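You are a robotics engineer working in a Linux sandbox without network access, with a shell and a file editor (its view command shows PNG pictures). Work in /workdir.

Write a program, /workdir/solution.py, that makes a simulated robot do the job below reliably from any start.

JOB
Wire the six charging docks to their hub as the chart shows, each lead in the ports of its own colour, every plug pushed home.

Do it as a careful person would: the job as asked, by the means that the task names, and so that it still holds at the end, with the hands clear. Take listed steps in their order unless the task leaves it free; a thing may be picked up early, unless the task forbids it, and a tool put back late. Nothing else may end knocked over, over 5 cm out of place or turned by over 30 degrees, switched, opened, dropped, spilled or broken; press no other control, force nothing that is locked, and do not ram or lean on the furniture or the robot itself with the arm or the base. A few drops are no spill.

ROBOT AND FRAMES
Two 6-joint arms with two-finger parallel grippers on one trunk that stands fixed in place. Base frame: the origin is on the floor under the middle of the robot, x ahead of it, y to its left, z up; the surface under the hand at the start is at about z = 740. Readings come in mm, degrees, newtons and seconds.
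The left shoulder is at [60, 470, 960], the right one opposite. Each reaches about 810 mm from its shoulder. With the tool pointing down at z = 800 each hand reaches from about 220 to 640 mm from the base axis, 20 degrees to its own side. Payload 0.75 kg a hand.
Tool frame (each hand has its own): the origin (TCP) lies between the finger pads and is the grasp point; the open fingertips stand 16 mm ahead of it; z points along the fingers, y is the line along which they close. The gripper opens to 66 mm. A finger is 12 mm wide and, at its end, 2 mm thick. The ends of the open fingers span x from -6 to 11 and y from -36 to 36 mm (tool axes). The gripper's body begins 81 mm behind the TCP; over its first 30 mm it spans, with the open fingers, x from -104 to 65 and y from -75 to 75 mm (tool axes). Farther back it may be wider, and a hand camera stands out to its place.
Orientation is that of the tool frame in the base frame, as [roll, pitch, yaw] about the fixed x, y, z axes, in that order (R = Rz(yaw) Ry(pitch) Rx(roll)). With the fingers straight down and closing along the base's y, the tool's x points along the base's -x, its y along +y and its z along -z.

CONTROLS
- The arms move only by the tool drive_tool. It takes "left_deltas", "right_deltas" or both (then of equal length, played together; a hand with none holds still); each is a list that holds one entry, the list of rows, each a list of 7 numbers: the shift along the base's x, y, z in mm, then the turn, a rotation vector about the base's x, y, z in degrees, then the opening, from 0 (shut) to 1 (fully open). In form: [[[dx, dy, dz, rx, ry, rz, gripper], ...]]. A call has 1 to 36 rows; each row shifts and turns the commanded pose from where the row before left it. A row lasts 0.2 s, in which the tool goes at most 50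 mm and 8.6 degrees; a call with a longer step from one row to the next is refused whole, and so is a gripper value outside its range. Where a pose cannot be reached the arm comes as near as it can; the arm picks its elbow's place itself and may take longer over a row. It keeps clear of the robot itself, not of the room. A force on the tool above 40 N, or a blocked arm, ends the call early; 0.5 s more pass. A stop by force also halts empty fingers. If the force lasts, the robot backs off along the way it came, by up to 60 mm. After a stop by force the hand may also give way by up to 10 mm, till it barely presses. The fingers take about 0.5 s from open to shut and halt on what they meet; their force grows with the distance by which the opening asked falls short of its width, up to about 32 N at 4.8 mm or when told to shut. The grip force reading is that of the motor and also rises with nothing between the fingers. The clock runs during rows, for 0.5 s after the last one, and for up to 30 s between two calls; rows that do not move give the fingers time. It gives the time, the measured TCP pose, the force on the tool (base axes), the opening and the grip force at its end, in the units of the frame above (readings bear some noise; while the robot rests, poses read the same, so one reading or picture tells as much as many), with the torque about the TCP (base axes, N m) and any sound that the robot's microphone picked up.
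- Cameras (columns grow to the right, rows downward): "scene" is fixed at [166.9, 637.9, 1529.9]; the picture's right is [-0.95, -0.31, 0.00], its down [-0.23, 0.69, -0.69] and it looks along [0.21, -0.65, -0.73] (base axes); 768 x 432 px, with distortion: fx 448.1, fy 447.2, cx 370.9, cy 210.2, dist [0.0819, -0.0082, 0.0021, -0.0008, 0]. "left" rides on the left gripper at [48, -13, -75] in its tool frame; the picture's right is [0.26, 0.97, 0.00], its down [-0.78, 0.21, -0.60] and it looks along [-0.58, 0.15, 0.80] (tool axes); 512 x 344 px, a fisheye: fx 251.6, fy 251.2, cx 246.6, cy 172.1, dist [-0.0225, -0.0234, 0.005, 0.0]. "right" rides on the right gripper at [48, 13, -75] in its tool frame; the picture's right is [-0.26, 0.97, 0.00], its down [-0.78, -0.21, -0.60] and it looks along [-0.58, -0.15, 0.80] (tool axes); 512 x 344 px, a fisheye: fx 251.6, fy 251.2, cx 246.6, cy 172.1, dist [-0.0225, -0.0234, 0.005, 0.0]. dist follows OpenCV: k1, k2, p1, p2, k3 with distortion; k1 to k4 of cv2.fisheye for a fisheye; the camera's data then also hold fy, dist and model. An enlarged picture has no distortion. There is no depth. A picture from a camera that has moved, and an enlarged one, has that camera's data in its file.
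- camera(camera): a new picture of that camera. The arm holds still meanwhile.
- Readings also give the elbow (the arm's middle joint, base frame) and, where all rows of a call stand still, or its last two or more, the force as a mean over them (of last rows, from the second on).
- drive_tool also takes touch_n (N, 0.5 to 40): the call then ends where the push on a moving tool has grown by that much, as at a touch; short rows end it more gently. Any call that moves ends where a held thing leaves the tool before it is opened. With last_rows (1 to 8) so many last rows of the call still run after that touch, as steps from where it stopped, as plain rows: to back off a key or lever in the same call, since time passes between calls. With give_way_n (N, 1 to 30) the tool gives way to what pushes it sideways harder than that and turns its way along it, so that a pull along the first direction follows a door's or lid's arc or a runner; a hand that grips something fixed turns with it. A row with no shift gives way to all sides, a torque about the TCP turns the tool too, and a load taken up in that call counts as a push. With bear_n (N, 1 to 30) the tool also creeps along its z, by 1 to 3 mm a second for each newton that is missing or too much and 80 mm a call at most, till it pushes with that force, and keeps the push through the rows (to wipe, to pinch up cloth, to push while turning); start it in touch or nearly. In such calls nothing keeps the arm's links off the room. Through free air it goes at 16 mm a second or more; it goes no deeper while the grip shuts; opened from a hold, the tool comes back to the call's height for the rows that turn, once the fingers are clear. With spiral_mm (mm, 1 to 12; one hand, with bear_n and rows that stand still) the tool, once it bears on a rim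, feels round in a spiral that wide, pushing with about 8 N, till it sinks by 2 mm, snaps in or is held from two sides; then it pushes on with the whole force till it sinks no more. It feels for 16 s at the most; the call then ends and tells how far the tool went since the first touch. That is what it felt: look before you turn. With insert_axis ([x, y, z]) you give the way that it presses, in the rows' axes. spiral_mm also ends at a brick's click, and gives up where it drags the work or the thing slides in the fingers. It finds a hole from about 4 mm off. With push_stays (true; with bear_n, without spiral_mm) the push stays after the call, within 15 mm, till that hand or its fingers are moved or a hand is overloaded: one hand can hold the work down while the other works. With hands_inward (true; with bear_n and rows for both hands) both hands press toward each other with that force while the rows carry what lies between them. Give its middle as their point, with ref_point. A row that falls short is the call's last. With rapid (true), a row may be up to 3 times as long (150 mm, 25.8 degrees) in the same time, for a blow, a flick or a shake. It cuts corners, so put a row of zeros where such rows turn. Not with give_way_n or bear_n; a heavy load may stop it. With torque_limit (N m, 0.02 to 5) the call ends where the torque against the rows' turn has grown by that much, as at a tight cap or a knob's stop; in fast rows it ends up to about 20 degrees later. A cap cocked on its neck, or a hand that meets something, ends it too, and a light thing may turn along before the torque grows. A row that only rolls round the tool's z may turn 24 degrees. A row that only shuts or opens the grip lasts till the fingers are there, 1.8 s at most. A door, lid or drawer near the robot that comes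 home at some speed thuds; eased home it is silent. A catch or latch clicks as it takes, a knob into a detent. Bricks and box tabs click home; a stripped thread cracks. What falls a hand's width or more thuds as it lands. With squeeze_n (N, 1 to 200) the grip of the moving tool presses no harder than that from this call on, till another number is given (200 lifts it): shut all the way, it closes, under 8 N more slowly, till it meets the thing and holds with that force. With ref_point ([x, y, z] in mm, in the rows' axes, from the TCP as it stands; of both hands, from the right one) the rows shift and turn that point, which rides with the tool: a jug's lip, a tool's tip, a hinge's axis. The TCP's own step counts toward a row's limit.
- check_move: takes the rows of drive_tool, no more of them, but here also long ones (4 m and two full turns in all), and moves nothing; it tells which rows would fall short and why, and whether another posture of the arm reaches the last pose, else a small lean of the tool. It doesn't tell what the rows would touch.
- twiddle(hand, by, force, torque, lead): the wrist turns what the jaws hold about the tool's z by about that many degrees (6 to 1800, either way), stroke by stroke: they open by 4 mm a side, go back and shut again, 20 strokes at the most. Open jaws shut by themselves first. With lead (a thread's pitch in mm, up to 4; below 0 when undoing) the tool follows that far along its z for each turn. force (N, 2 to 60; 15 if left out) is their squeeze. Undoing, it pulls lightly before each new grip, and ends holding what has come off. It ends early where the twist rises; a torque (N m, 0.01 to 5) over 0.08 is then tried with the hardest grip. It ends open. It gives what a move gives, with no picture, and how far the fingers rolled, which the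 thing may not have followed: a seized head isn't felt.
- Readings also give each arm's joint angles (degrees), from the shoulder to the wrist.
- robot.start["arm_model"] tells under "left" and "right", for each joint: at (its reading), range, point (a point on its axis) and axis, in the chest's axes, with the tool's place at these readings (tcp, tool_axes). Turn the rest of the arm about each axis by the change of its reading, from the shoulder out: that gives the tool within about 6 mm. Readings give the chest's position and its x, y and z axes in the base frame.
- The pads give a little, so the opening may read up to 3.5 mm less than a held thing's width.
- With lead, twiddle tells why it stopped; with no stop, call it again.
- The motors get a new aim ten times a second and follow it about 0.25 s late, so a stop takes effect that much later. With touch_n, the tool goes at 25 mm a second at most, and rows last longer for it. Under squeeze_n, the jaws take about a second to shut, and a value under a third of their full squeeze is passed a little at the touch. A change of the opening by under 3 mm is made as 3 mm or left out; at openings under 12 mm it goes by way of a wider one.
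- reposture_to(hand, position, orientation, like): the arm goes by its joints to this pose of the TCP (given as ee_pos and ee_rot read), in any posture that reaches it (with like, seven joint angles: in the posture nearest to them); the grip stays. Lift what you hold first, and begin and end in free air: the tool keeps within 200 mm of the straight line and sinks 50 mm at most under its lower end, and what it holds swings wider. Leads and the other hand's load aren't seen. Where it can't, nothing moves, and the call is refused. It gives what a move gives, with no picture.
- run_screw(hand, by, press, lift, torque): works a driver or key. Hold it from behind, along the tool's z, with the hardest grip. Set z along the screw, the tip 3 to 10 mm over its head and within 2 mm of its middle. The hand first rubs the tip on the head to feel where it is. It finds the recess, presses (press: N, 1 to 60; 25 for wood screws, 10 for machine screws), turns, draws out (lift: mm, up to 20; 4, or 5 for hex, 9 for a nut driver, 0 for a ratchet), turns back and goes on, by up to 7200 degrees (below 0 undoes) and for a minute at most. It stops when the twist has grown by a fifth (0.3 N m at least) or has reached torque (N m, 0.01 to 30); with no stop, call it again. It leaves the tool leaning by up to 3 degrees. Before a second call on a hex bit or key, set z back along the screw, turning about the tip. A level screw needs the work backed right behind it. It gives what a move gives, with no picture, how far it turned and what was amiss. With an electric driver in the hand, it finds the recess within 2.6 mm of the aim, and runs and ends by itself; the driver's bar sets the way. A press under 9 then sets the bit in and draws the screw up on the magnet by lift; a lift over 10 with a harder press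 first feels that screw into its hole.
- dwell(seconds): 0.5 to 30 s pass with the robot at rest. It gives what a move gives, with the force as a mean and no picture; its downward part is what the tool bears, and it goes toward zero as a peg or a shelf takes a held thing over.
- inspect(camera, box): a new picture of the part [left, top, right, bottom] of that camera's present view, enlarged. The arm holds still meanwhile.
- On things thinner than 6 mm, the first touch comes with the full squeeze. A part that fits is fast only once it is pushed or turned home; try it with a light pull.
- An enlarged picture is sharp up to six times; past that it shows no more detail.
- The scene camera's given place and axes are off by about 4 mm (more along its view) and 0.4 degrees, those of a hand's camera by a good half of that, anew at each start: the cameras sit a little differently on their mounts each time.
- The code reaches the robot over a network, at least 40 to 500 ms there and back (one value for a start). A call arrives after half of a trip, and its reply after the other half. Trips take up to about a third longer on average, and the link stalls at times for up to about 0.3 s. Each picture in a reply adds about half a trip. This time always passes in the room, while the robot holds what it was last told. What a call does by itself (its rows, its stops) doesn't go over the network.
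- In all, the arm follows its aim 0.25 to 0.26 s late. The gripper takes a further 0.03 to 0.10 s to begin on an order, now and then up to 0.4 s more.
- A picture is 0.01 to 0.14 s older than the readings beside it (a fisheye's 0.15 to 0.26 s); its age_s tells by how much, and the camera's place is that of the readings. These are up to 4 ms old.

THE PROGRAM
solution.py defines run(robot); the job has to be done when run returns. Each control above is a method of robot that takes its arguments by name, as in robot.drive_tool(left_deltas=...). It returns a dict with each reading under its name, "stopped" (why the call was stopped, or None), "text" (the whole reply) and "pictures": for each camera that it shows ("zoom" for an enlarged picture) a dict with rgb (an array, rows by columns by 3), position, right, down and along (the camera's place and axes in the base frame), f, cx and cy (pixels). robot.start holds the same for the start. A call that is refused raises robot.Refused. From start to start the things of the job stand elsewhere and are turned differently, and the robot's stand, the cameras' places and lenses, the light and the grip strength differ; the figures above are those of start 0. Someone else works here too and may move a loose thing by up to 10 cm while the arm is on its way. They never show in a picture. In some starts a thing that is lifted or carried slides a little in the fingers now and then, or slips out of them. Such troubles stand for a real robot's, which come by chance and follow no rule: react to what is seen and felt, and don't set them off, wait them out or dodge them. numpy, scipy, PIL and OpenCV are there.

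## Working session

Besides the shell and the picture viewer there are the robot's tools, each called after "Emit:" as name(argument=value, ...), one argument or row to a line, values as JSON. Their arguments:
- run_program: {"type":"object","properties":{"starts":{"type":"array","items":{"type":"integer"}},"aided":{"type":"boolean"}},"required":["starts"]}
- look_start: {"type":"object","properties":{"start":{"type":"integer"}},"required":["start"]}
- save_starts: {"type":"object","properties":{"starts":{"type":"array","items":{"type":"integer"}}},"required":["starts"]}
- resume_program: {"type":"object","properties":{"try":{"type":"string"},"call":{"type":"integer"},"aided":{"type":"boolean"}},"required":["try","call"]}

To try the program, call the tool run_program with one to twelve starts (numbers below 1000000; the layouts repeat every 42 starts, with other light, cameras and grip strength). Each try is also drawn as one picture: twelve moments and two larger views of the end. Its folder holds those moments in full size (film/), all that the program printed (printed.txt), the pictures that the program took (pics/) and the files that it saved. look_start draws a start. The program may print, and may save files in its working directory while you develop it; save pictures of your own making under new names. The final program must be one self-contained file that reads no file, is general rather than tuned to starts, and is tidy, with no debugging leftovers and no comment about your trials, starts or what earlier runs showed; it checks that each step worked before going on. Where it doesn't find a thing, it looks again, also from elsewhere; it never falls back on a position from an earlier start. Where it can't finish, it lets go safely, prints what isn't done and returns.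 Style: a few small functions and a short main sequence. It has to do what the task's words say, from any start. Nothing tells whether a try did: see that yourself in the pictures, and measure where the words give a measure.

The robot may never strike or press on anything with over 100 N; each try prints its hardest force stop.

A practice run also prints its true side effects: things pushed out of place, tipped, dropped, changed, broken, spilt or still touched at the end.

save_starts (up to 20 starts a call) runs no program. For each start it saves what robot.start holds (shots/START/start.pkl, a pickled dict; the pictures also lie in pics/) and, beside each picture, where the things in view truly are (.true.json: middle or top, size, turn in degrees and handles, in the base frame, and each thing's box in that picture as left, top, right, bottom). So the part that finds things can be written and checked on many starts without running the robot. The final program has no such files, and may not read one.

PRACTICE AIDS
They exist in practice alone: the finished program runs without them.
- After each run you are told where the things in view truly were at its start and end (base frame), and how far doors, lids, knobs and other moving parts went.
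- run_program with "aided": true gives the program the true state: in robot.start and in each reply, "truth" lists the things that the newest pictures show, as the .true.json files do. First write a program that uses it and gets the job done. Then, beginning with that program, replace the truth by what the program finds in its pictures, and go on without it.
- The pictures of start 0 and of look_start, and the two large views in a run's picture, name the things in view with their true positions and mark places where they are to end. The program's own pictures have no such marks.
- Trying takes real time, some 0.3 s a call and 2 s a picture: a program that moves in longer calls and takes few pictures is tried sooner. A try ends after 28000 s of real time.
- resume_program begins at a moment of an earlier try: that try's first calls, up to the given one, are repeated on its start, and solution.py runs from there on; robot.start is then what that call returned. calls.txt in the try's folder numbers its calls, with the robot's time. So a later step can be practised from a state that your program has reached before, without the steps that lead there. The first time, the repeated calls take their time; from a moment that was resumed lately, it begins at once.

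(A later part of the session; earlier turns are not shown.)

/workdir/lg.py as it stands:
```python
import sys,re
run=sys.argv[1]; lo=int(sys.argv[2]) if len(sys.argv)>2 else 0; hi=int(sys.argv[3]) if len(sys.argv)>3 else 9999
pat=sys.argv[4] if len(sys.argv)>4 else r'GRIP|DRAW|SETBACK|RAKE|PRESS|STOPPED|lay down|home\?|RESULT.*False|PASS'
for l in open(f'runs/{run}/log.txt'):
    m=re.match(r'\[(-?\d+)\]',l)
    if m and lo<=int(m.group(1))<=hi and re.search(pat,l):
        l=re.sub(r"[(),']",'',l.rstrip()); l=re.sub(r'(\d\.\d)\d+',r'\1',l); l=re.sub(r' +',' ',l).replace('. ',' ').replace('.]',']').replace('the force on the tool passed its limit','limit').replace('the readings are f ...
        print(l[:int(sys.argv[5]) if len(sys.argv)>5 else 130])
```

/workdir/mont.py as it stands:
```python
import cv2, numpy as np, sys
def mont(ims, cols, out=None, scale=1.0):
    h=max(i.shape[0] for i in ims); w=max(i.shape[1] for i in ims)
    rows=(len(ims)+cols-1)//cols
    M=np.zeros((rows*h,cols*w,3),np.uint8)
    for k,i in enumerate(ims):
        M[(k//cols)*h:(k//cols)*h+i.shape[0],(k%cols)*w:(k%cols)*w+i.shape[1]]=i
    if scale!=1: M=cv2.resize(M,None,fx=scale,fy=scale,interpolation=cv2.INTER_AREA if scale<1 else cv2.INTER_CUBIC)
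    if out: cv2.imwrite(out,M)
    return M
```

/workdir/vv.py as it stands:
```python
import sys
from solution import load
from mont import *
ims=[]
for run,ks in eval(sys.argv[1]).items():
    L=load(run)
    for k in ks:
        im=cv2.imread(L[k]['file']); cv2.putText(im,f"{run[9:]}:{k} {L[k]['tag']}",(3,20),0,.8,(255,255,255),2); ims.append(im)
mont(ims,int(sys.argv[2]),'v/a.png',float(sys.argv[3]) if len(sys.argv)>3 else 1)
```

Emit:
run_program(
  starts=[0,6,8,9,10,20,23,24,26,27,34,39],
)

```text
start 0: the program ran to its end; ended at 3816 s after 2707 calls; force stops 3, the hardest at 59 N; side effects: cd lead1 is still touched; picture: runs/035_start0/film.png
truly, at the start (base frame, mm): blue lead middle [448.0, 197.0, 744.0]; flat blue plug middle [431.0, 30.0, 746.0], turned 179.0 degrees; round blue plug middle [472.0, 364.0, 746.0], turned -9.0 degrees; yellow lead middle [314.0, 100.0, 742.0]; flat yellow plug middle [314.0, -70.0, 746.0], turned -180.0 degrees; round yellow plug middle [314.0, 269.0, 746.0], turned 0.0 degrees; red lead middle [468.0, 130.0, 744.0]; flat red plug middle [450.0, -40.0, 746.0], turned 175.0 degrees; round red plug middle [483.0, 298.0, 746.0], turned -6.0 degrees; green lead middle [470.0, -379.0, 742.0]; flat green plug middle [450.0, -212.0, 746.0], turned 12.0 degrees; round green plug middle [520.0, -544.0, 746.0], turned -168.0 degrees; purple lead middle [409.0, -411.0, 742.0]; flat purple plug middle [354.0, -251.0, 746.0], turned 19.0 degrees; round purple plug middle [465.0, -572.0, 746.0], turned -161.0 degrees; orange lead middle [450.0, -276.0, 743.0]
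truly, at the end (base frame, mm): blue lead middle [376.0, 193.0, 759.0]; flat blue plug middle [271.0, 112.0, 696.0], turned -86.0 degrees; round blue plug middle [537.0, 245.0, 770.0], turned -90.0 degrees; yellow lead middle [309.0, -467.0, 925.0]; flat yellow plug middle [311.0, -479.0, 836.0], turned -144.0 degrees; round yellow plug middle [348.0, -466.0, 807.0], turned -126.0 degrees; red lead middle [439.0, 21.0, 757.0]; flat red plug middle [537.0, -46.0, 769.0], turned -90.0 degrees; round red plug middle [538.0, 75.0, 770.0], turned -90.0 degrees; green lead middle [446.0, -203.0, 751.0]; flat green plug middle [537.0, -118.0, 770.0], turned -90.0 degrees; round green plug middle [537.0, -275.0, 770.0], turned -90.0 degrees; purple lead middle [454.0, -260.0, 755.0]; flat purple plug middle [537.0, -189.0, 769.0], turned -92.0 degrees; round purple plug middle [538.0, -360.0, 770.0], turned -90.0 degrees; orange lead middle [488.0, -306.0, 759.0]
{'GRIP': 68, '  from': 11, 'SETBACK': 48, 'STOPPED': 4, 'PRESS': 2, 'lay down': 32, 'RAKE': 3, 'DRAW': 17, 'REFUSED': 0, 'snap': 11}
Not plugged in: blue flat, yellow flat, yellow round

start 6: the program ran to its end; ended at 856 s after 661 calls; force stops 0; side effects: none; picture: runs/035_start6/film.png
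truly, at the start (base frame, mm): blue lead middle [420.0, 246.0, 743.0]; flat blue plug middle [365.0, 82.0, 746.0], turned 175.0 degrees; round blue plug middle [393.0, 420.0, 746.0], turned -5.0 degrees; yellow lead middle [309.0, 137.0, 742.0]; flat yellow plug middle [295.0, -32.0, 746.0], turned 175.0 degrees; round yellow plug middle [322.0, 306.0, 746.0], turned -5.0 degrees; red lead middle [364.0, 148.0, 742.0]; flat red plug middle [345.0, -21.0, 746.0], turned 174.0 degrees; round red plug middle [383.0, 316.0, 746.0], turned -6.0 degrees; green lead middle [457.0, -365.0, 742.0]; flat green plug middle [431.0, -189.0, 746.0], turned 18.0 degrees; round green plug middle [535.0, -512.0, 746.0], turned -162.0 degrees; purple lead middle [270.0, -280.0, 742.0]; flat purple plug middle [276.0, -111.0, 746.0], turned -2.0 degrees; round purple plug middle [263.0, -450.0, 746.0], turned 178.0 degrees; orange lead middle [443.0, -278.0, 746.0]
truly, at the end (base frame, mm): blue lead middle [426.0, 171.0, 754.0]; flat blue plug middle [487.0, 40.0, 770.0], turned -90.0 degrees; round blue plug middle [488.0, 295.0, 770.0], turned -90.0 degrees; yellow lead middle [411.0, 92.0, 756.0]; round yellow plug middle [488.0, 210.0, 770.0], turned -90.0 degrees; red lead middle [399.0, 83.0, 755.0]; flat red plug middle [487.0, 4.0, 770.0], turned -90.0 degrees; round red plug middle [488.0, 125.0, 770.0], turned -90.0 degrees; green lead middle [408.0, -177.0, 754.0]; purple lead middle [401.0, -225.0, 757.0]; round purple plug middle [488.0, -310.0, 770.0], turned -90.0 degrees; orange lead middle [419.0, -244.0, 755.0]; round orange plug middle [487.0, -394.0, 770.0], turned -93.0 degrees; lighted hand mirror middle [595.0, -395.0, 822.0], turned -90.0 degrees;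 lint remover middle [595.0, -310.0, 813.0], turned -90.0 degrees; cordless flosser middle [595.0, 295.0, 839.0], turned -90.0 degrees
{'GRIP': 12, '  from': 12, 'SETBACK': 0, 'STOPPED': 0, 'PRESS': 1, 'lay down': 0, 'RAKE': 0, 'DRAW': 1, 'REFUSED': 0, 'snap': 12}
All twelve plugs are home.

start 8: the program ran to its end; ended at 898 s after 615 calls; force stops 0; side effects: none; picture: runs/035_start8/film.png
truly, at the start (base frame, mm): blue lead middle [354.0, 54.0, 742.0]; flat blue plug middle [359.0, -116.0, 746.0], turned -178.0 degrees; round blue plug middle [349.0, 223.0, 746.0], turned 2.0 degrees; yellow lead middle [280.0, 51.0, 742.0]; flat yellow plug middle [277.0, -119.0, 746.0], turned 179.0 degrees; round yellow plug middle [283.0, 220.0, 746.0], turned -1.0 degrees; red lead middle [467.0, -26.0, 742.0]; flat red plug middle [457.0, -196.0, 746.0], turned 177.0 degrees; round red plug middle [477.0, 143.0, 746.0], turned -3.0 degrees; green lead middle [431.0, -440.0, 742.0]; flat green plug middle [440.0, -271.0, 746.0], turned -3.0 degrees; round green plug middle [422.0, -610.0, 746.0], turned 177.0 degrees; purple lead middle [307.0, -472.0, 742.0]; flat purple plug middle [301.0, -303.0, 746.0], turned 2.0 degrees; round purple plug middle [313.0, -642.0, 746.0], turned -178.0 degrees; orange lead middle [472.0, -527.0, 742.0]
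truly, at the end (base frame, mm): blue lead middle [420.0, 21.0, 761.0]; flat blue plug middle [487.0, -110.0, 770.0], turned -90.0 degrees; round blue plug middle [488.0, 145.0, 770.0], turned -90.0 degrees; yellow lead middle [414.0, -58.0, 761.0]; flat yellow plug middle [487.0, -182.0, 770.0], turned -91.0 degrees; round yellow plug middle [488.0, 60.0, 770.0], turned -90.0 degrees; red lead middle [397.0, -77.0, 753.0]; green lead middle [400.0, -302.0, 752.0]; flat green plug middle [487.0, -218.0, 770.0], turned -90.0 degrees; round green plug middle [488.0, -375.0, 770.0], turned -90.0 degrees; purple lead middle [401.0, -377.0, 755.0]; flat purple plug middle [487.0, -290.0, 770.0], turned -90.0 degrees; round purple plug middle [488.0, -460.0, 770.0], turned -90.0 degrees; orange lead middle [435.0, -405.0, 759.0]; flat orange plug middle [487.0, -254.0, 770.0], turned -89.0 degrees; round orange plug middle [488.0, -545.0, 770.0], turned -91.0 degrees
{'GRIP': 12, '  from': 12, 'SETBACK': 0, 'STOPPED': 0, 'PRESS': 0, 'lay down': 0, 'RAKE': 0, 'DRAW': 1, 'REFUSED': 0, 'snap': 12}
All twelve plugs are home.

start 9: the program ran to its end; ended at 908 s after 624 calls; force stops 0; side effects: none; picture: runs/035_start9/film.png
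truly, at the start (base frame, mm): blue lead middle [418.0, 132.0, 742.0]; flat blue plug middle [363.0, -28.0, 746.0], turned 161.0 degrees; round blue plug middle [473.0, 293.0, 746.0], turned -19.0 degrees; yellow lead middle [268.0, 37.0, 742.0]; flat yellow plug middle [275.0, -133.0, 746.0], turned -178.0 degrees; round yellow plug middle [260.0, 206.0, 746.0], turned 2.0 degrees; red lead middle [431.0, 132.0, 742.0]; flat red plug middle [433.0, -38.0, 746.0], turned -179.0 degrees; round red plug middle [429.0, 302.0, 746.0], turned 1.0 degrees; green lead middle [433.0, -285.0, 742.0]; flat green plug middle [438.0, -116.0, 746.0], turned -1.0 degrees; round green plug middle [429.0, -456.0, 746.0], turned 179.0 degrees; purple lead middle [309.0, -288.0, 742.0]; flat purple plug middle [313.0, -119.0, 746.0], turned -1.0 degrees; round purple plug middle [305.0, -459.0, 746.0], turned 179.0 degrees; orange lead middle [389.0, -423.0, 742.0]
truly, at the end (base frame, mm): blue lead middle [423.0, 69.0, 755.0]; flat blue plug middle [487.0, -60.0, 770.0], turned -90.0 degrees; round blue plug middle [488.0, 195.0, 770.0], turned -90.0 degrees; yellow lead middle [416.0, -7.0, 760.0]; flat yellow plug middle [488.0, -132.0, 770.0], turned -90.0 degrees; round yellow plug middle [488.0, 111.0, 770.0], turned -91.0 degrees; red lead middle [395.0, -23.0, 753.0]; flat red plug middle [487.0, -96.0, 770.0], turned -90.0 degrees; round red plug middle [488.0, 25.0, 770.0], turned -91.0 degrees; green lead middle [403.0, -247.0, 755.0]; round green plug middle [488.0, -325.0, 770.0], turned -90.0 degrees; purple lead middle [401.0, -324.0, 758.0]; flat purple plug middle [488.0, -240.0, 770.0], turned -90.0 degrees; round purple plug middle [488.0, -410.0, 770.0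], turned -90.0 degrees; orange lead middle [433.0, -356.0, 763.0]; round orange plug middle [488.0, -495.0, 770.0], turned -90.0 degrees
{'GRIP': 14, '  from': 12, 'SETBACK': 0, 'STOPPED': 0, 'PRESS': 0, 'lay down': 2, 'RAKE': 0, 'DRAW': 0, 'REFUSED': 0, 'snap': 12}
All twelve plugs are home.

start 10: the program ran to its end; ended at 926 s after 590 calls; force stops 0; side effects: none; picture: runs/035_start10/film.png
truly, at the start (base frame, mm): blue lead middle [210.0, -39.0, 742.0]; flat blue plug middle [210.0, -209.0, 746.0], turned 180.0 degrees; round blue plug middle [211.0, 130.0, 746.0], turned 0.0 degrees; yellow lead middle [282.0, 54.0, 742.0]; flat yellow plug middle [324.0, -110.0, 746.0], turned -166.0 degrees; round yellow plug middle [239.0, 218.0, 746.0], turned 14.0 degrees; red lead middle [330.0, 34.0, 742.0]; flat red plug middle [379.0, -129.0, 746.0], turned -163.0 degrees; round red plug middle [281.0, 196.0, 746.0], turned 17.0 degrees; green lead middle [394.0, -382.0, 742.0]; flat green plug middle [420.0, -215.0, 746.0], turned -9.0 degrees; round green plug middle [368.0, -551.0, 746.0], turned 171.0 degrees; purple lead middle [259.0, -359.0, 742.0]; flat purple plug middle [274.0, -190.0, 746.0], turned -5.0 degrees; round purple plug middle [245.0, -528.0, 746.0], turned 175.0 degrees; orange lead middle [308.0, -387.0, 742.0]
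truly, at the end (base frame, mm): blue lead middle [370.0, 71.0, 761.0]; flat blue plug middle [437.0, -60.0, 770.0], turned -90.0 degrees; round blue plug middle [438.0, 195.0, 770.0], turned -90.0 degrees; yellow lead middle [366.0, -8.0, 759.0]; flat yellow plug middle [437.0, -132.0, 770.0], turned -90.0 degrees; round yellow plug middle [438.0, 110.0, 770.0], turned -90.0 degrees; red lead middle [346.0, -32.0, 753.0]; flat red plug middle [437.0, -96.0, 770.0], turned -90.0 degrees; round red plug middle [438.0, 25.0, 770.0], turned -90.0 degrees; green lead middle [350.0, -251.0, 753.0]; flat green plug middle [437.0, -168.0, 770.0], turned -90.0 degrees; purple lead middle [351.0, -325.0, 756.0]; flat purple plug middle [437.0, -240.0, 770.0], turned -90.0 degrees; round purple plug middle [438.0, -410.0, 770.0], turned -90.0 degrees; orange lead middle [386.0, -356.0, 758.0]; flat orange plug middle [437.0, -204.0, 770.0], turned -89.0 degrees
{'GRIP': 12, '  from': 12, 'SETBACK': 0, 'STOPPED': 0, 'PRESS': 0, 'lay down': 0, 'RAKE': 2, 'DRAW': 0, 'REFUSED': 0, 'snap': 12}
All twelve plugs are home.

start 20: the program ran to its end; ended at 1135 s after 648 calls; force stops 0; side effects: none; picture: runs/035_start20/film.png
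truly, at the start (base frame, mm): blue lead middle [336.0, 94.0, 742.0]; flat blue plug middle [336.0, -76.0, 746.0], turned -180.0 degrees; round blue plug middle [335.0, 264.0, 746.0], turned 0.0 degrees; yellow lead middle [267.0, 122.0, 742.0]; flat yellow plug middle [260.0, -48.0, 746.0], turned 178.0 degrees; round yellow plug middle [274.0, 291.0, 746.0], turned -2.0 degrees; red lead middle [428.0, 135.0, 742.0]; flat red plug middle [459.0, -32.0, 746.0], turned -170.0 degrees; round red plug middle [398.0, 302.0, 746.0], turned 10.0 degrees; green lead middle [441.0, -270.0, 742.0]; flat green plug middle [442.0, -101.0, 746.0], turned 0.0 degrees; round green plug middle [441.0, -440.0, 746.0], turned 180.0 degrees; purple lead middle [297.0, -372.0, 742.0]; flat purple plug middle [320.0, -205.0, 746.0], turned -8.0 degrees; round purple plug middle [274.0, -541.0, 746.0], turned 172.0 degrees; orange lead middle [352.0, -371.0, 742.0]
truly, at the end (base frame, mm): blue lead middle [421.0, 121.0, 758.0]; round blue plug middle [488.0, 245.0, 770.0], turned -90.0 degrees; yellow lead middle [415.0, 42.0, 758.0]; flat yellow plug middle [487.0, -82.0, 769.0], turned -91.0 degrees; round yellow plug middle [488.0, 160.0, 770.0], turned -90.0 degrees; red lead middle [396.0, 18.0, 752.0]; flat red plug middle [487.0, -46.0, 770.0], turned -89.0 degrees; round red plug middle [488.0, 75.0, 770.0], turned -90.0 degrees; green lead middle [400.0, -206.0, 754.0]; purple lead middle [400.0, -276.0, 760.0]; flat purple plug middle [487.0, -190.0, 770.0], turned -90.0 degrees; round purple plug middle [488.0, -360.0, 770.0], turned -90.0 degrees; orange lead middle [434.0, -306.0, 764.0]; flat orange plug middle [487.0, -154.0, 770.0], turned -89.0 degrees; round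 orange plug middle [488.0, -445.0, 770.0], turned -90.0 degrees; lighted hand mirror middle [595.0, -445.0, 822.0], turned -90.0 degrees
{'GRIP': 13, '  from': 12, 'SETBACK': 0, 'STOPPED': 0, 'PRESS': 0, 'lay down': 1, 'RAKE': 0, 'DRAW': 1, 'REFUSED': 0, 'snap': 12}
All twelve plugs are home.

start 23: the program ran to its end; ended at 872 s after 632 calls; force stops 0; side effects: none; picture: runs/035_start23/film.png
truly, at the start (base frame, mm): blue lead middle [415.0, 172.0, 743.0]; flat blue plug middle [457.0, 8.0, 746.0], turned -168.0 degrees; round blue plug middle [373.0, 336.0, 746.0], turned 14.0 degrees; yellow lead middle [276.0, 88.0, 742.0]; flat yellow plug middle [294.0, -81.0, 746.0], turned -174.0 degrees; round yellow plug middle [257.0, 256.0, 746.0], turned 6.0 degrees; red lead middle [443.0, 157.0, 742.0]; flat red plug middle [402.0, -8.0, 746.0], turned 171.0 degrees; round red plug middle [483.0, 323.0, 746.0], turned -13.0 degrees; green lead middle [425.0, -319.0, 742.0]; flat green plug middle [418.0, -150.0, 746.0], turned 3.0 degrees; round green plug middle [433.0, -489.0, 746.0], turned -177.0 degrees; purple lead middle [294.0, -350.0, 742.0]; flat purple plug middle [281.0, -181.0, 746.0], turned 5.0 degrees; round purple plug middle [307.0, -519.0, 746.0], turned -175.0 degrees; orange lead middle [360.0, -353.0, 742.0]
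truly, at the end (base frame, mm): blue lead middle [419.0, 120.0, 758.0]; round blue plug middle [487.0, 245.0, 770.0], turned -88.0 degrees; yellow lead middle [416.0, 42.0, 759.0]; flat yellow plug middle [488.0, -82.0, 770.0], turned -90.0 degrees; round yellow plug middle [488.0, 160.0, 770.0], turned -90.0 degrees; red lead middle [395.0, 20.0, 752.0]; flat red plug middle [487.0, -46.0, 770.0], turned -88.0 degrees; round red plug middle [488.0, 75.0, 770.0], turned -90.0 degrees; green lead middle [400.0, -202.0, 753.0]; round green plug middle [488.0, -275.0, 770.0], turned -90.0 degrees; purple lead middle [401.0, -277.0, 757.0]; flat purple plug middle [488.0, -190.0, 770.0], turned -90.0 degrees; round purple plug middle [488.0, -360.0, 770.0], turned -90.0 degrees; orange lead middle [433.0, -306.0, 763.0]; round orange plug middle [488.0, -445.0, 770.0], turned -90.0 degrees; lighted hand mirror middle [595.0, -445.0, 822.0], turned -90.0 degrees
{'GRIP': 12, '  from': 12, 'SETBACK': 1, 'STOPPED': 0, 'PRESS': 0, 'lay down': 0, 'RAKE': 0, 'DRAW': 2, 'REFUSED': 0, 'snap': 12}
All twelve plugs are home.

start 24: the program ran to its end; ended at 1019 s after 697 calls; force stops 0; side effects: none; picture: runs/035_start24/film.png
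truly, at the start (base frame, mm): blue lead middle [342.0, 148.0, 742.0]; flat blue plug middle [335.0, -21.0, 746.0], turned 178.0 degrees; round blue plug middle [349.0, 317.0, 746.0], turned -2.0 degrees; yellow lead middle [260.0, 114.0, 742.0]; flat yellow plug middle [251.0, -56.0, 746.0], turned 177.0 degrees; round yellow plug middle [268.0, 283.0, 746.0], turned -3.0 degrees; red lead middle [402.0, 24.0, 742.0]; flat red plug middle [309.0, -120.0, 746.0], turned 161.0 degrees; round red plug middle [421.0, 201.0, 746.0], turned -19.0 degrees; green lead middle [361.0, -352.0, 743.0]; flat green plug middle [374.0, -176.0, 746.0], turned 9.0 degrees; round green plug middle [427.0, -511.0, 746.0], turned -171.0 degrees; purple lead middle [233.0, -423.0, 742.0]; flat purple plug middle [234.0, -254.0, 746.0], turned 0.0 degrees; round purple plug middle [232.0, -593.0, 746.0], turned 180.0 degrees; orange lead middle [385.0, -466.0, 742.0]
truly, at the end (base frame, mm): blue lead middle [363.0, 78.0, 756.0]; flat blue plug middle [437.0, -59.0, 770.0], turned -92.0 degrees; round blue plug middle [438.0, 195.0, 770.0], turned -89.0 degrees; yellow lead middle [367.0, -8.0, 756.0]; flat yellow plug middle [437.0, -132.0, 770.0], turned -90.0 degrees; round yellow plug middle [438.0, 110.0, 770.0], turned -91.0 degrees; red lead middle [398.0, -14.0, 753.0]; flat red plug middle [437.0, -96.0, 770.0], turned -90.0 degrees; round red plug middle [438.0, 25.0, 770.0], turned -90.0 degrees; green lead middle [338.0, -263.0, 753.0]; flat green plug middle [437.0, -168.0, 770.0], turned -90.0 degrees; round green plug middle [438.0, -325.0, 770.0], turned -90.0 degrees; purple lead middle [350.0, -325.0, 759.0]; flat purple plug middle [437.0, -240.0, 770.0],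 turned -90.0 degrees; round purple plug middle [438.0, -410.0, 770.0], turned -90.0 degrees; orange lead middle [380.0, -350.0, 758.0]
{'GRIP': 13, '  from': 12, 'SETBACK': 1, 'STOPPED': 0, 'PRESS': 1, 'lay down': 1, 'RAKE': 1, 'DRAW': 2, 'REFUSED': 0, 'snap': 12}
All twelve plugs are home.

start 26: the program ran to its end; ended at 1085 s after 695 calls; force stops 0; side effects: none; picture: runs/035_start26/film.png
truly, at the start (base frame, mm): blue lead middle [413.0, 122.0, 743.0]; flat blue plug middle [374.0, -44.0, 746.0], turned 167.0 degrees; round blue plug middle [452.0, 286.0, 746.0], turned -11.0 degrees; yellow lead middle [352.0, 224.0, 742.0]; flat yellow plug middle [292.0, 65.0, 746.0], turned 159.0 degrees; round yellow plug middle [411.0, 383.0, 746.0], turned -21.0 degrees; red lead middle [441.0, 139.0, 743.0]; flat red plug middle [470.0, -29.0, 746.0], turned -172.0 degrees; round red plug middle [406.0, 304.0, 746.0], turned 11.0 degrees; green lead middle [456.0, -381.0, 742.0]; flat green plug middle [439.0, -212.0, 746.0], turned 6.0 degrees; round green plug middle [474.0, -550.0, 746.0], turned -174.0 degrees; purple lead middle [360.0, -291.0, 742.0]; flat purple plug middle [401.0, -128.0, 746.0], turned -14.0 degrees; round purple plug middle [318.0, -456.0, 746.0], turned 166.0 degrees; orange lead middle [282.0, -306.0, 742.0]
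truly, at the end (base frame, mm): blue lead middle [420.0, 123.0, 756.0]; flat blue plug middle [487.0, -9.0, 770.0], turned -91.0 degrees; round blue plug middle [487.0, 245.0, 770.0], turned -90.0 degrees; yellow lead middle [410.0, 36.0, 758.0]; flat yellow plug middle [488.0, -82.0, 770.0], turned -90.0 degrees; round yellow plug middle [488.0, 160.0, 770.0], turned -90.0 degrees; red lead middle [399.0, 18.0, 754.0]; flat red plug middle [487.0, -46.0, 770.0], turned -90.0 degrees; round red plug middle [488.0, 75.0, 770.0], turned -91.0 degrees; green lead middle [398.0, -202.0, 754.0]; flat green plug middle [487.0, -118.0, 770.0], turned -90.0 degrees; round green plug middle [488.0, -275.0, 770.0], turned -90.0 degrees; purple lead middle [402.0, -276.0, 754.0]; flat purple plug middle [487.0, -190.0, 771.0], turned -90.0 degrees; round purple plug middle [488.0, -360.0, 770.0], turned -90.0 degrees; orange lead middle [430.0, -306.0, 767.0]
{'GRIP': 14, '  from': 12, 'SETBACK': 0, 'STOPPED': 0, 'PRESS': 0, 'lay down': 2, 'RAKE': 0, 'DRAW': 2, 'REFUSED': 0, 'snap': 12}
All twelve plugs are home.

start 27: the program ran to its end; ended at 862 s after 623 calls; force stops 0; side effects: none; picture: runs/035_start27/film.png
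truly, at the start (base frame, mm): blue lead middle [374.0, 215.0, 742.0]; flat blue plug middle [380.0, 45.0, 746.0], turned -178.0 degrees; round blue plug middle [368.0, 385.0, 746.0], turned 2.0 degrees; yellow lead middle [283.0, 221.0, 742.0]; flat yellow plug middle [274.0, 51.0, 746.0], turned 177.0 degrees; round yellow plug middle [292.0, 390.0, 746.0], turned -3.0 degrees; red lead middle [449.0, 158.0, 742.0]; flat red plug middle [462.0, -12.0, 746.0], turned -176.0 degrees; round red plug middle [435.0, 327.0, 746.0], turned 4.0 degrees; green lead middle [407.0, -222.0, 742.0]; flat green plug middle [411.0, -53.0, 746.0], turned -1.0 degrees; round green plug middle [403.0, -392.0, 746.0], turned 179.0 degrees; purple lead middle [350.0, -332.0, 757.0]; flat purple plug middle [310.0, -170.0, 749.0], turned -74.0 degrees; round purple plug middle [407.0, -491.0, 747.0], turned -66.0 degrees; orange lead middle [341.0, -281.0, 742.0]
truly, at the end (base frame, mm): blue lead middle [427.0, 216.0, 758.0]; flat blue plug middle [487.0, 91.0, 770.0], turned -91.0 degrees; round blue plug middle [488.0, 345.0, 770.0], turned -90.0 degrees; yellow lead middle [415.0, 142.0, 760.0]; flat yellow plug middle [487.0, 18.0, 770.0], turned -91.0 degrees; round yellow plug middle [488.0, 260.0, 770.0], turned -90.0 degrees; red lead middle [394.0, 108.0, 753.0]; flat red plug middle [487.0, 54.0, 770.0], turned -89.0 degrees; round red plug middle [488.0, 175.0, 770.0], turned -90.0 degrees; green lead middle [398.0, -100.0, 753.0]; flat green plug middle [487.0, -18.0, 770.0], turned -90.0 degrees; round green plug middle [488.0, -175.0, 770.0], turned -90.0 degrees; purple lead middle [422.0, -199.0, 759.0]; flat purple plug middle [487.0, -90.0, 770.0], turned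 90.0 degrees; orange lead middle [441.0, -208.0, 756.0]; flat orange plug middle [487.0, -55.0, 770.0], turned -87.0 degrees
{'GRIP': 12, '  from': 13, 'SETBACK': 0, 'STOPPED': 0, 'PRESS': 0, 'lay down': 0, 'RAKE': 0, 'DRAW': 1, 'REFUSED': 0, 'snap': 12}
All twelve plugs are home.

start 34: the program ran to its end; ended at 836 s after 612 calls; force stops 0; side effects: none; picture: runs/035_start34/film.png
truly, at the start (base frame, mm): blue lead middle [364.0, 131.0, 742.0]; flat blue plug middle [352.0, -39.0, 746.0], turned 176.0 degrees; round blue plug middle [375.0, 300.0, 746.0], turned -4.0 degrees; yellow lead middle [338.0, 222.0, 742.0]; flat yellow plug middle [321.0, 54.0, 746.0], turned 172.0 degrees; round yellow plug middle [369.0, 389.0, 746.0], turned -8.0 degrees; red lead middle [462.0, 102.0, 742.0]; flat red plug middle [476.0, -67.0, 746.0], turned -175.0 degrees; round red plug middle [448.0, 271.0, 746.0], turned 5.0 degrees; green lead middle [414.0, -246.0, 742.0]; flat green plug middle [407.0, -77.0, 746.0], turned 2.0 degrees; round green plug middle [421.0, -416.0, 746.0], turned -178.0 degrees; purple lead middle [280.0, -354.0, 742.0]; flat purple plug middle [303.0, -187.0, 746.0], turned -8.0 degrees; round purple plug middle [258.0, -523.0, 746.0], turned 172.0 degrees; orange lead middle [360.0, -365.0, 742.0]
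truly, at the end (base frame, mm): blue lead middle [421.0, 122.0, 759.0]; round blue plug middle [488.0, 245.0, 771.0], turned -90.0 degrees; yellow lead middle [415.0, 43.0, 759.0]; round yellow plug middle [488.0, 160.0, 770.0], turned -90.0 degrees; red lead middle [395.0, 23.0, 752.0]; round red plug middle [488.0, 75.0, 770.0], turned -90.0 degrees; green lead middle [398.0, -200.0, 753.0]; purple lead middle [401.0, -276.0, 756.0]; round purple plug middle [488.0, -360.0, 770.0], turned -90.0 degrees; orange lead middle [436.0, -306.0, 760.0]; flat orange plug middle [487.0, -154.0, 770.0], turned -89.0 degrees; round orange plug middle [488.0, -445.0, 770.0], turned -90.0 degrees; lighted hand mirror middle [595.0, -445.0, 822.0], turned -90.0 degrees; lint remover middle [595.0, -360.0, 813.0], turned -90.0 degrees; nail buffer middle [595.0, -275.0, 814.0], turned -90.0 degrees; cordless flosser middle [595.0, 245.0, 839.0], turned -90.0 degrees
{'GRIP': 14, '  from': 12, 'SETBACK': 0, 'STOPPED': 0, 'PRESS': 0, 'lay down': 2, 'RAKE': 0, 'DRAW': 0, 'REFUSED': 0, 'snap': 12}
All twelve plugs are home.

start 39: the program ran to its end; ended at 1028 s after 765 calls; force stops 0; side effects: none; picture: runs/035_start39/film.png
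truly, at the start (base frame, mm): blue lead middle [403.0, 197.0, 742.0]; flat blue plug middle [408.0, 27.0, 746.0], turned -178.0 degrees; round blue plug middle [394.0, 366.0, 746.0], turned 2.0 degrees; yellow lead middle [279.0, 125.0, 742.0]; flat yellow plug middle [278.0, -45.0, 746.0], turned 180.0 degrees; round yellow plug middle [280.0, 294.0, 746.0], turned 0.0 degrees; red lead middle [381.0, 112.0, 742.0]; flat red plug middle [377.0, -58.0, 746.0], turned 179.0 degrees; round red plug middle [385.0, 281.0, 746.0], turned -2.0 degrees; green lead middle [404.0, -251.0, 742.0]; flat green plug middle [420.0, -83.0, 746.0], turned -5.0 degrees; round green plug middle [388.0, -420.0, 746.0], turned 175.0 degrees; purple lead middle [281.0, -229.0, 743.0]; flat purple plug middle [331.0, -67.0, 746.0], turned -18.0 degrees; round purple plug middle [230.0, -392.0, 746.0], turned 161.0 degrees; orange lead middle [266.0, -297.0, 743.0]
truly, at the end (base frame, mm): blue lead middle [373.0, 123.0, 753.0]; flat blue plug middle [437.0, -9.0, 770.0], turned -91.0 degrees; round blue plug middle [437.0, 245.0, 769.0], turned -90.0 degrees; yellow lead middle [361.0, 42.0, 756.0]; flat yellow plug middle [437.0, -82.0, 770.0], turned -90.0 degrees; round yellow plug middle [438.0, 160.0, 770.0], turned -90.0 degrees; red lead middle [350.0, 32.0, 756.0]; flat red plug middle [437.0, -46.0, 770.0], turned -90.0 degrees; round red plug middle [437.0, 75.0, 771.0], turned -90.0 degrees; green lead middle [350.0, -201.0, 752.0]; flat green plug middle [437.0, -118.0, 770.0], turned -90.0 degrees; round green plug middle [438.0, -275.0, 770.0], turned -90.0 degrees; purple lead middle [358.0, -275.0, 759.0]; flat purple plug middle [437.0, -190.0, 770.0], turned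 -90.0 degrees; round purple plug middle [438.0, -360.0, 770.0], turned -90.0 degrees; orange lead middle [374.0, -303.0, 760.0]
{'GRIP': 13, '  from': 12, 'SETBACK': 1, 'STOPPED': 0, 'PRESS': 0, 'lay down': 0, 'RAKE': 2, 'DRAW': 1, 'REFUSED': 0, 'snap': 12}
All twelve plugs are home.
```

```bash
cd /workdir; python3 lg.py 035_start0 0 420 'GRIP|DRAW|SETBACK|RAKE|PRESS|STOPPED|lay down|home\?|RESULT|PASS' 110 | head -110
```

```text
[35] GRIP red flat right [ 20 0 180 -1 0] None 100.6
[37] lay down [-130 -30 -24] [ 0 0 -0.6] True
[39] GRIP red flat right [25 0 0 -1 0] 0 135.9
[44] home? [ 0.4 -0.1 0 -0.1 -0.0 0.3]
[44] RESULT red flat True
[47] GRIP red round left [25 0 0 -1 3.5] 0 192.0
[52] home? [ 0.4 0.0 0.0 -0.9 -0.0 -0.0]
[52] RESULT red round True
[54] GRIP green flat right [25 0 0 -1 0] 0 243.3
[59] home? [ 0.4 -0.1 0.0 0.3 0.1 0.2 ]
[59] RESULT green flat True
[62] GRIP green round right [25 0 0 -1 3.5] 0 299.7
[63] SETBACK the fingers came down on something
[65] DRAW green round right 697 241 241 [20 0 0 0 0] [ 481.1 -359.2 746 ] [ 424.0 -395 748.9 ] [ 379.9 -330.3 
[66] STOPPED right stopped in row 3 right hand: the held thing left the tool; the commanded pose is now the me
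[66] SETBACK the right arm stopped short
[68] GRIP green round right [25 6 0 3 3.5] 0 354.7
[69] SETBACK the fingers missed it or caught something else
[71] GRIP green round right [25 0 0 -1 3.5] 0 379.5
[72] SETBACK the fingers came down on something
[74] DRAW green round right 639 210 210 [20 0 0 0 0] [ 488.4 -363.5 746 ] [ 449.0 -395.2 748.9 ] [ 411.9 -332.
[78] GRIP green round right [25 0 0 -1 0] 0 438.7
[83] home? [ 0.4 0 0 -2.1 -0.1 0.2]
[83] RESULT green round True
[86] DRAW blue flat left 246 36 36 [20 0 0 0 0] [431.4 113.6 746 ] [402.1 21.2 746 ] [275.7 130.3 746 ]
[90] DRAW blue flat left 96 5 5 [20 0 0 0 0] [365.7 96.8 746 ] [453.1 110.6 746 ] [458.1 206.0 746 ]
[91] SETBACK the fingers missed it or caught something else
[93] DRAW blue flat left 117 15 15 [20 0 0 0 0] [377.3 93.1 746 ] [453.1 110.6 746 ] [449.2 197.6 746 ]
[97] GRIP blue flat left [20 0 0 -1 3.5] None 602.7
[99] lay down [-155 0 -24] [ 0 0 -0.6] True
[101] GRIP blue flat left [20 0 0 -9 0] None 632.4
[103] lay down [-155 0 -24] [ 0 0 -0.6] True
[109] GRIP blue flat left [20 0 0 -1 0] None 686.2
[111] lay down [-105 120 -24] [ 0 0 44.3] True
[117] GRIP blue flat left [20 0 0 -1 0] None 733.5
[119] lay down [-105 120 -24] [ 0 0 44.3] True
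[130] GRIP blue flat right [20 0 0 -5 0] None 785.9
[132] lay down [-155 0 -24] [ 0 0 -0.6] True
[134] GRIP blue flat right [40 8.5 0 -5 0 ] 0 827.1
[137] lay down [-155 -30 -24] [ 0 0 -0.6] True
[137] SETBACK it doesnt sit well in the fingers
[139] GRIP blue flat left [20 0 0 -1 0] None 793.7
[141] lay down [-105 120 -24] [ 0 0 44.3] True
[143] GRIP blue flat right [40 0 0 -5 0] 0 872.9
[146] lay down [-105 120 -24] [ 0 0 44.3] True
[146] SETBACK it doesnt sit well in the fingers
[148] GRIP blue flat right [40 6 0 -1 0] 0 951.7
[151] lay down [-105 30 -24] [ 0 0 89.3] True
[151] SETBACK it doesnt sit well in the fingers
[153] GRIP blue flat right [35 12.5 0 -1 0 ] 0 1007.2
[156] lay down [-155 -30 -24] [ 0 0 -0.6] True
[156] SETBACK it doesnt sit well in the fingers
[158] GRIP blue flat right [40 7.9 0 -5 0 ] 0 1051.8
[161] lay down [-155 0 -24] [ 0 0 -0.6] True
[161] SETBACK it doesnt sit well in the fingers
[161] RESULT blue flat False
[163] GRIP orange flat right [30 0 0 -5 0] 0 1092.7
[168] home? [ 0.6 -0.1 0.0 -0.0 0.1 0.1]
[168] RESULT orange flat True
[171] GRIP orange round right [25 0 0 -1 0] -15 1145.2
[176] home? [ 0.3 -0.1 0.0 0.0 0.3 0.3]
[176] RESULT orange round True
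[178] GRIP purple flat right [25 0 0 -1 0] 0 1197.0
[183] home? [ 0.8 -0.1 0.0 0.3 0.2 0.1]
[183] RESULT purple flat True
[185] GRIP purple round right [25 0 0 -1 0] 0 1251.1
[190] home? [ 0.4 -0.2 -0.0 -1.8 0.0 0.8]
[190] RESULT purple round True
[192] GRIP yellow flat right [25 0 0 -1 0] 0 1304.7
[197] home? [ 0.3 -0.1 -0.0 -0.1 -0.1 0.3]
[197] RESULT yellow flat True
[200] GRIP yellow round left [25 0 0 -1 0] 0 1361.4
[205] home? [ 0.3 0.1 0.0 -1.2 -0.1 -0.1]
[205] RESULT yellow round True
[205] PASS
[207] GRIP blue flat left [20 0 0 -1 3.5] None 1414.9
[209] lay down [-155 0 -24] [ 0 0 -0.6] True
[211] DRAW blue flat left 188 26 26 [20 0 0 0 0] [390.6 17.6 746 ] [351.8 -8.2 746 ] [297.2 30.8 746 ]
[212] SETBACK the fingers missed it or caught something else
[214] DRAW blue flat left 233 40 124 [20 0 0 0 0] [391.5 96.9 746 ] [403.1 111.2 746 ] [374.2 275.6 746 ]
[218] GRIP blue flat left [20 0 0 -1 0] None 1524.7
[220] lay down [-180 0 -24] [ 0 0 -0.6] True
[222] GRIP blue flat left [20 0 0 -1 0] None 1556.2
[224] lay down [-180 -30 -24] [ 0 0 -0.6] True
[226] GRIP blue flat right [35 0 0 -1 0] 0 1597.0
[229] lay down [-105 -90 -24] [ 0 0 -0.6] True
[229] SETBACK it doesnt sit well in the fingers
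[231] GRIP blue flat right [20 0 0 -1 0] None 1638.3
[232] SETBACK it doesnt lie as it was seen
[234] GRIP blue flat right [10 0 0 -5 0] None 1653.6
[235] SETBACK it doesnt lie as it was seen
[237] DRAW blue flat left 60 5 5 [20 0 0 0 0] [414.8 -66.9 746 ] [ 400.5 -128.7 746 ] [ 358.2 -117.2 746 ]
[241] GRIP blue flat right [35 0 0 -1 0] 0 1703.9
[244] lay down [-105 -90 -24] [ 0 0 -0.6] True
[244] SETBACK it doesnt sit well in the fingers
[246] RAKE blue flat right 20 [450.1 -93.1 748.8]
[248] GRIP blue flat right [35 4.9 0 -1 0 ] 0 1766.2
[251] lay down [-105 -90 -24] [ 0 0 -0.6] True
[251] SETBACK it doesnt sit well in the fingers
[253] GRIP blue flat right [ 10 0 180 -1 0] None 1806.5
[254] SETBACK it doesnt lie as it was seen
[256] GRIP blue flat right [20 8 0 -5 0] None 1824.5
[257] SETBACK it doesnt lie as it was seen
[257] RESULT blue flat False
[258] home? [ 0.5 -0.0 0.0 0.0 0.0 0.1]
[258] RESULT purple flat True
[259] home? [ 0.4 -0.4 -0.0 -0.1 -0.0 0.9]
[259] RESULT orange flat True
[260] home? [ 0.3 -0.0 0.0 0.3 0.0 0.1]
[260] RESULT green flat TrueException ignored on flushing sys.stdout:
BrokenPipeError: [Errno 32] Broken pipe
```

View /workdir/runs/035_start0/film.png

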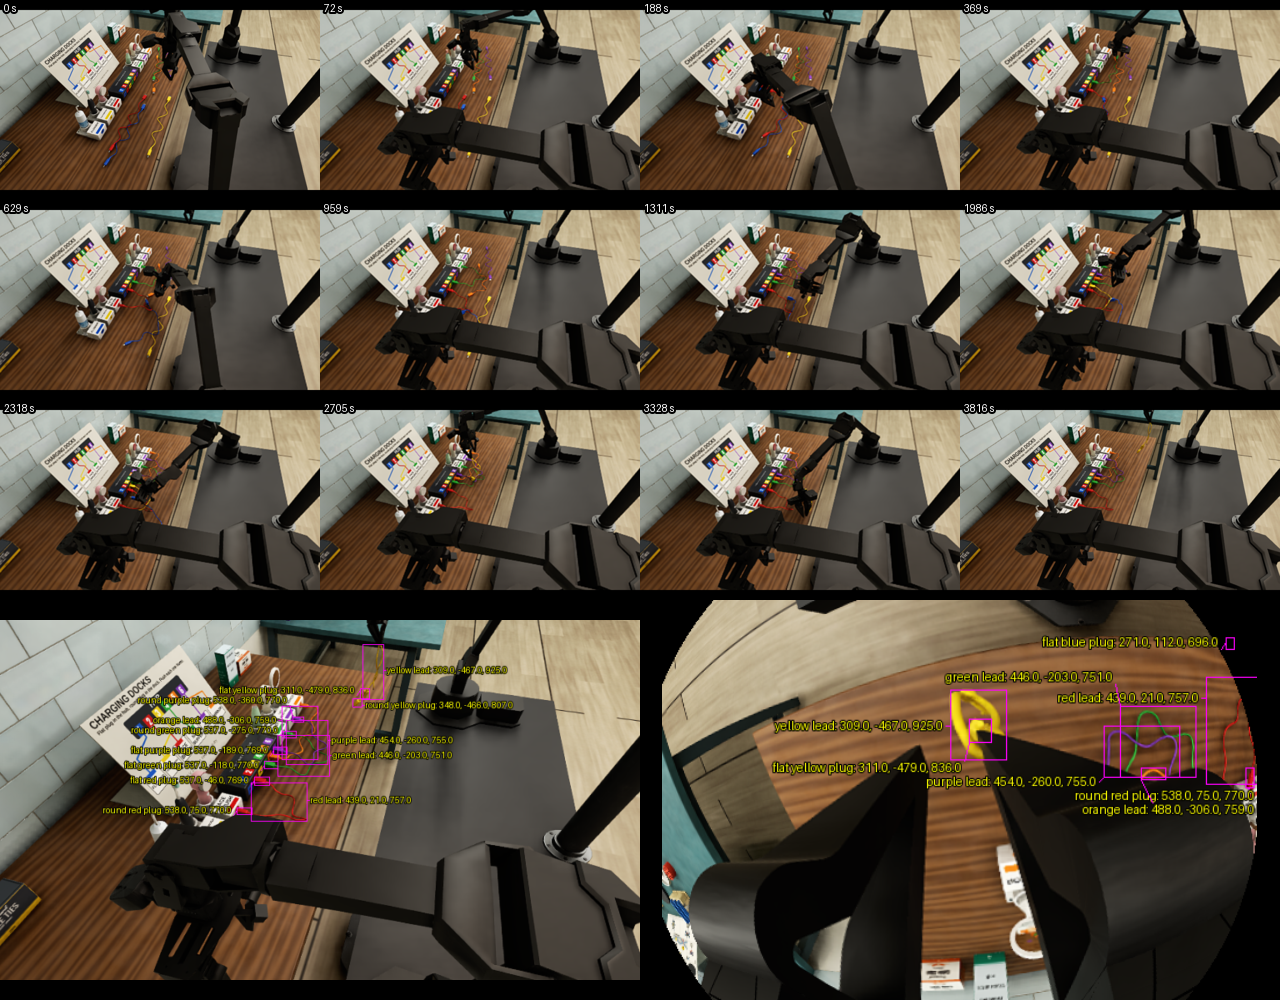

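```bash
cd /workdir && python3 lg.py 035_start0 84 146 'lying|crowded|hover|shut|held|drawn' 150 | grep -v "^\[1[012]" ; python3 vv.py "{'035_start0':[85,86,87,88,89,92,93,94,95,96,97,99]}" 4 0.62
```

```text
[86] lying blue flat [0.4 0.4 0.9 0.5 0.9 0.3] [453.9 -23.4 745.2] [ 4.0 0.0 -59.9]
[86] crowded [0.1 0.2 0.2 0.1] True 0
[87] shut 520.1 [ 1.1 -1.3 2.2] F [-3.4 2.2 4.4] w 1.7
[87] drawn 526.5 [ 1.6 -0.3 13.9] F [ 1.8 -1.1 -1.7] w 1.4
[90] lying blue flat [0.4 0.2 0.7 0.3 0.4 0.1 0.4 0.1 0.3 0.1] [431.1 19 745.4] [ 3.5 1.4 -60.6]
[90] crowded [0.0 0.0 0.1 0.0] True 0
[91] shut 556.1 [ 1.4 -1.0 2.0] F [0.4 1 0.8] w 0.0
[93] lying blue flat [0.6 0.2 0.9 0.5 0.6 0.3] [433.5 19.1 741.7 ] [ 2.1 0.1 -60.6 ]
[93] crowded [0.0 0.0 0.1 0.0] True 1
[94] shut 584.2 [ 1.1 -2 2.2] F [-0.6 0.4 2.1] w 0.6
[94] drawn 589.8 [-0.3 0.0 11.9] F [-0.1 -1.5 -0.7] w 0.6
[97] lying blue flat [0.5 0.2 0.8 0.5 0.4 0.1 0.7 0.4 0.7 0.3] [413.4 73.8 743.7] [ 10.0 1.9 -81.5]
[97] crowded [0.2 0.2 0.2 0.2] False 0
[98] hover 0.9 [ 1.7 -3.3 2.6 2.0 -4.9 -1.6 ]
[98] shut 615.1 [ 1.9 -0.5 2.7] F [ 1.3 -0.4 0.4] w 16.8
[130] lying blue flat [0.7 0.5 0.6 0.3 0.9 0.6] [429.2 81.8 747.2] [92.0 4.3 53.2]
[130] crowded [0 0 0 0] False 1
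[131] hover 0.9 [ 0.5 -3.0 2.5 -1.6 7.3 -0.4]
[131] shut 808.5 [ 0.3 0.0 -3.7] F [-0.4 -2.1 1.8] w 10.7
[134] lying blue flat [0.6 0.2 0.9 0.6 0.9 0.3] [413.9 -7.0 745.7] [10.6 1.0 -1.4]
[134] crowded [0.0 0.0 0.0 0.0] False 1
[135] hover 0.7 [-2.9 -0.9 2.1 5.4 -0.6 -0.8]
[135] shut 843.1 [ 0.5 1.2 -3.0] F [-0.8 -0.2 -0.1] w 11.0
[137] held [0.4 0.0 0.1 0.3 0.1] [ 0.2 -1.5 0.5 -0.5 4.4 0.0] 11.0
[139] lying blue flat [0.4 0.5 0.7 0.2 0.8 0.3] [410.3 -43.3 749.2 ] [ 83.5 0 -11.7]
[139] crowded [0.0 0.0 0.0 0.0] False 0
[140] hover 0.5 [-4.4 -0.7 0.8 -9.3 -0.3 -0.4]
[140] shut 887.2 [ 2.0 -2.6 2.6] F [ 2.3 -5.4 3.3] w 11.0
[143] lying blue flat [0.5 0.3 0.8 0.6 0.4 0.1 0.5 0.2 0.5 0.2] [426.3 69.3 744.2] [-2.3 1.6 49 ]
[143] crowded [0 0 0.0 0 ] False 1
[144] hover 0.5 [8.7 4.5 0.8 6.6 6.1 0.7]
[144] shut 925.3 [ 0.3 1.4 -3.5] F [1.6 1.9 1.6] w 11.0
[146] held [0.2 0.4 0.2 0.4 0.1] [-0.3 2.4 -1.6 0.0 1.2 -0.4] 11.0
```

View /workdir/v/a.png

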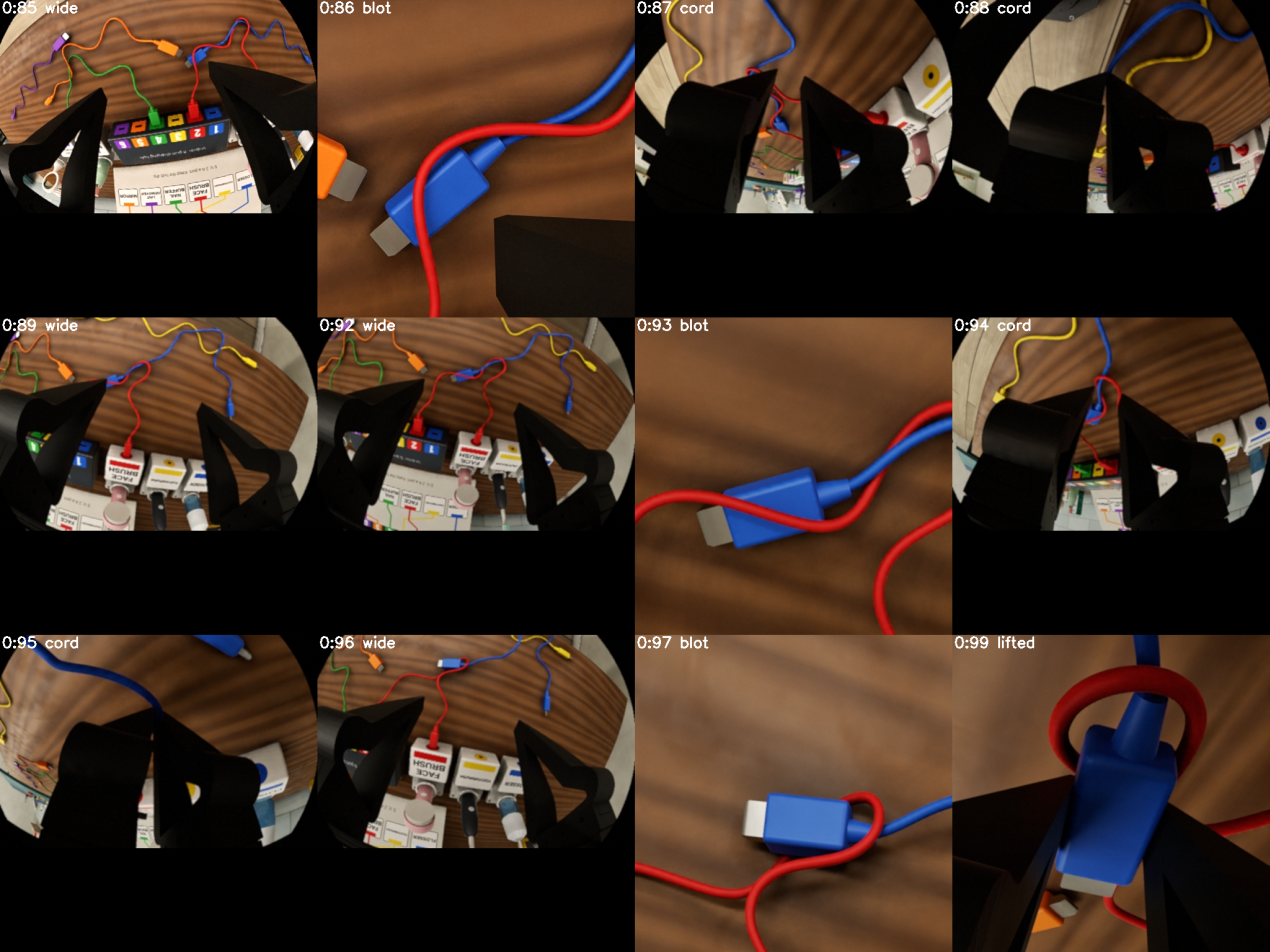

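```bash
cd /workdir && python3 lg.py 035_start0 100 129 'lying|crowded|hover|shut|held|drawn' 150 | head -24; python3 vv.py "{'035_start0':[100,101,103,104,105,109,111,112,113,116,117,119,120,121,130,132]}" 6 0.42
```

```text
[101] lying blue flat [0.8 0.2 0.6 0.2 0.8 0.5] [430.1 -4.8 750.8] [ 95 -1.0 -49.3]
[101] crowded [0.0 0.0 0.0 0.0] False 0
[102] hover 0.9 [-3.4 -1.3 1.8 -0.5 1.2 0.1]
[102] shut 654.4 [ 0.7 -1.3 1.1] F [-0.2 -1 0.6] w 11.0
[105] lying blue round [0.8 0.3 0.5 0.1 0.8 0.5 ] [420.9 -15.5 748.2] [-15.1 -1.1 -19.2 ]
[107] lying blue round [0.4 0.9 0.5 0.3 0.5 0.8] [425.0 256.9 743.7] [-2.5 -1.8 43.7]
[109] lying blue flat [0.8 0.3 0.7 0.2 0.8 0.5] [418.1 -15.6 749.9] [ 86.0 0.3 -18.7 ]
[109] crowded [0.0 0.0 0.0 0.0] False 0
[110] hover 0.7 [-1.3 -0.4 -0.3 -3.5 0.5 -1.4]
[110] shut 708.1 [ 1.1 -0.6 0.3] F [-1.6 3.2 0.9] w 11.0
[113] lying blue round [0.8 0.5 0.3 0.3 0.8 0.3 0.4 0.2 0.4 0.2] [430.4 80.5 746.7] [ 4.1 0.4 52.6]
[115] lying blue round [0.9 0.4 0.5 0.3 0.7 0.4] [425.4 257.7 743.5] [-2.5 -2.6 41.3]
[117] lying blue flat [0.8 0.5 0.6 0.3 0.8 0.5 0.4 0.2 0.5 0.1] [428.8 79.4 748.9] [94.1 2.3 53.0]
[117] crowded [0 0 0 0] False 0
[118] hover 0.9 [ 0.5 5.5 0.3 -2.9 3.4 -1.8]
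[118] shut 748.5 [ 1.5 -1.3 1.7] F [ 1.4 -1.4 0.9] w 11.0
[121] lying blue round [0.8 0.5 0.5 0.1 0.8 0.5] [429.1 81.9 746.6] [ 2.9 0.2 53.3]
[123] lying blue round [0.9 0.6 0.2 0.3 0.7 0.5] [425.6 257.9 743.4] [-0.8 -2.2 39.0]
[125] lying blue round [0.8 0.5 0.5 0.1 0.8 0.5] [427.1 80.0 747.1] [10.7 1.5 53.7]
[127] lying blue round [0.9 0.3 0.2 0.3 0.8 0.5] [425.6 257.9 743.7] [-1.2 -1.7 39.2]
```

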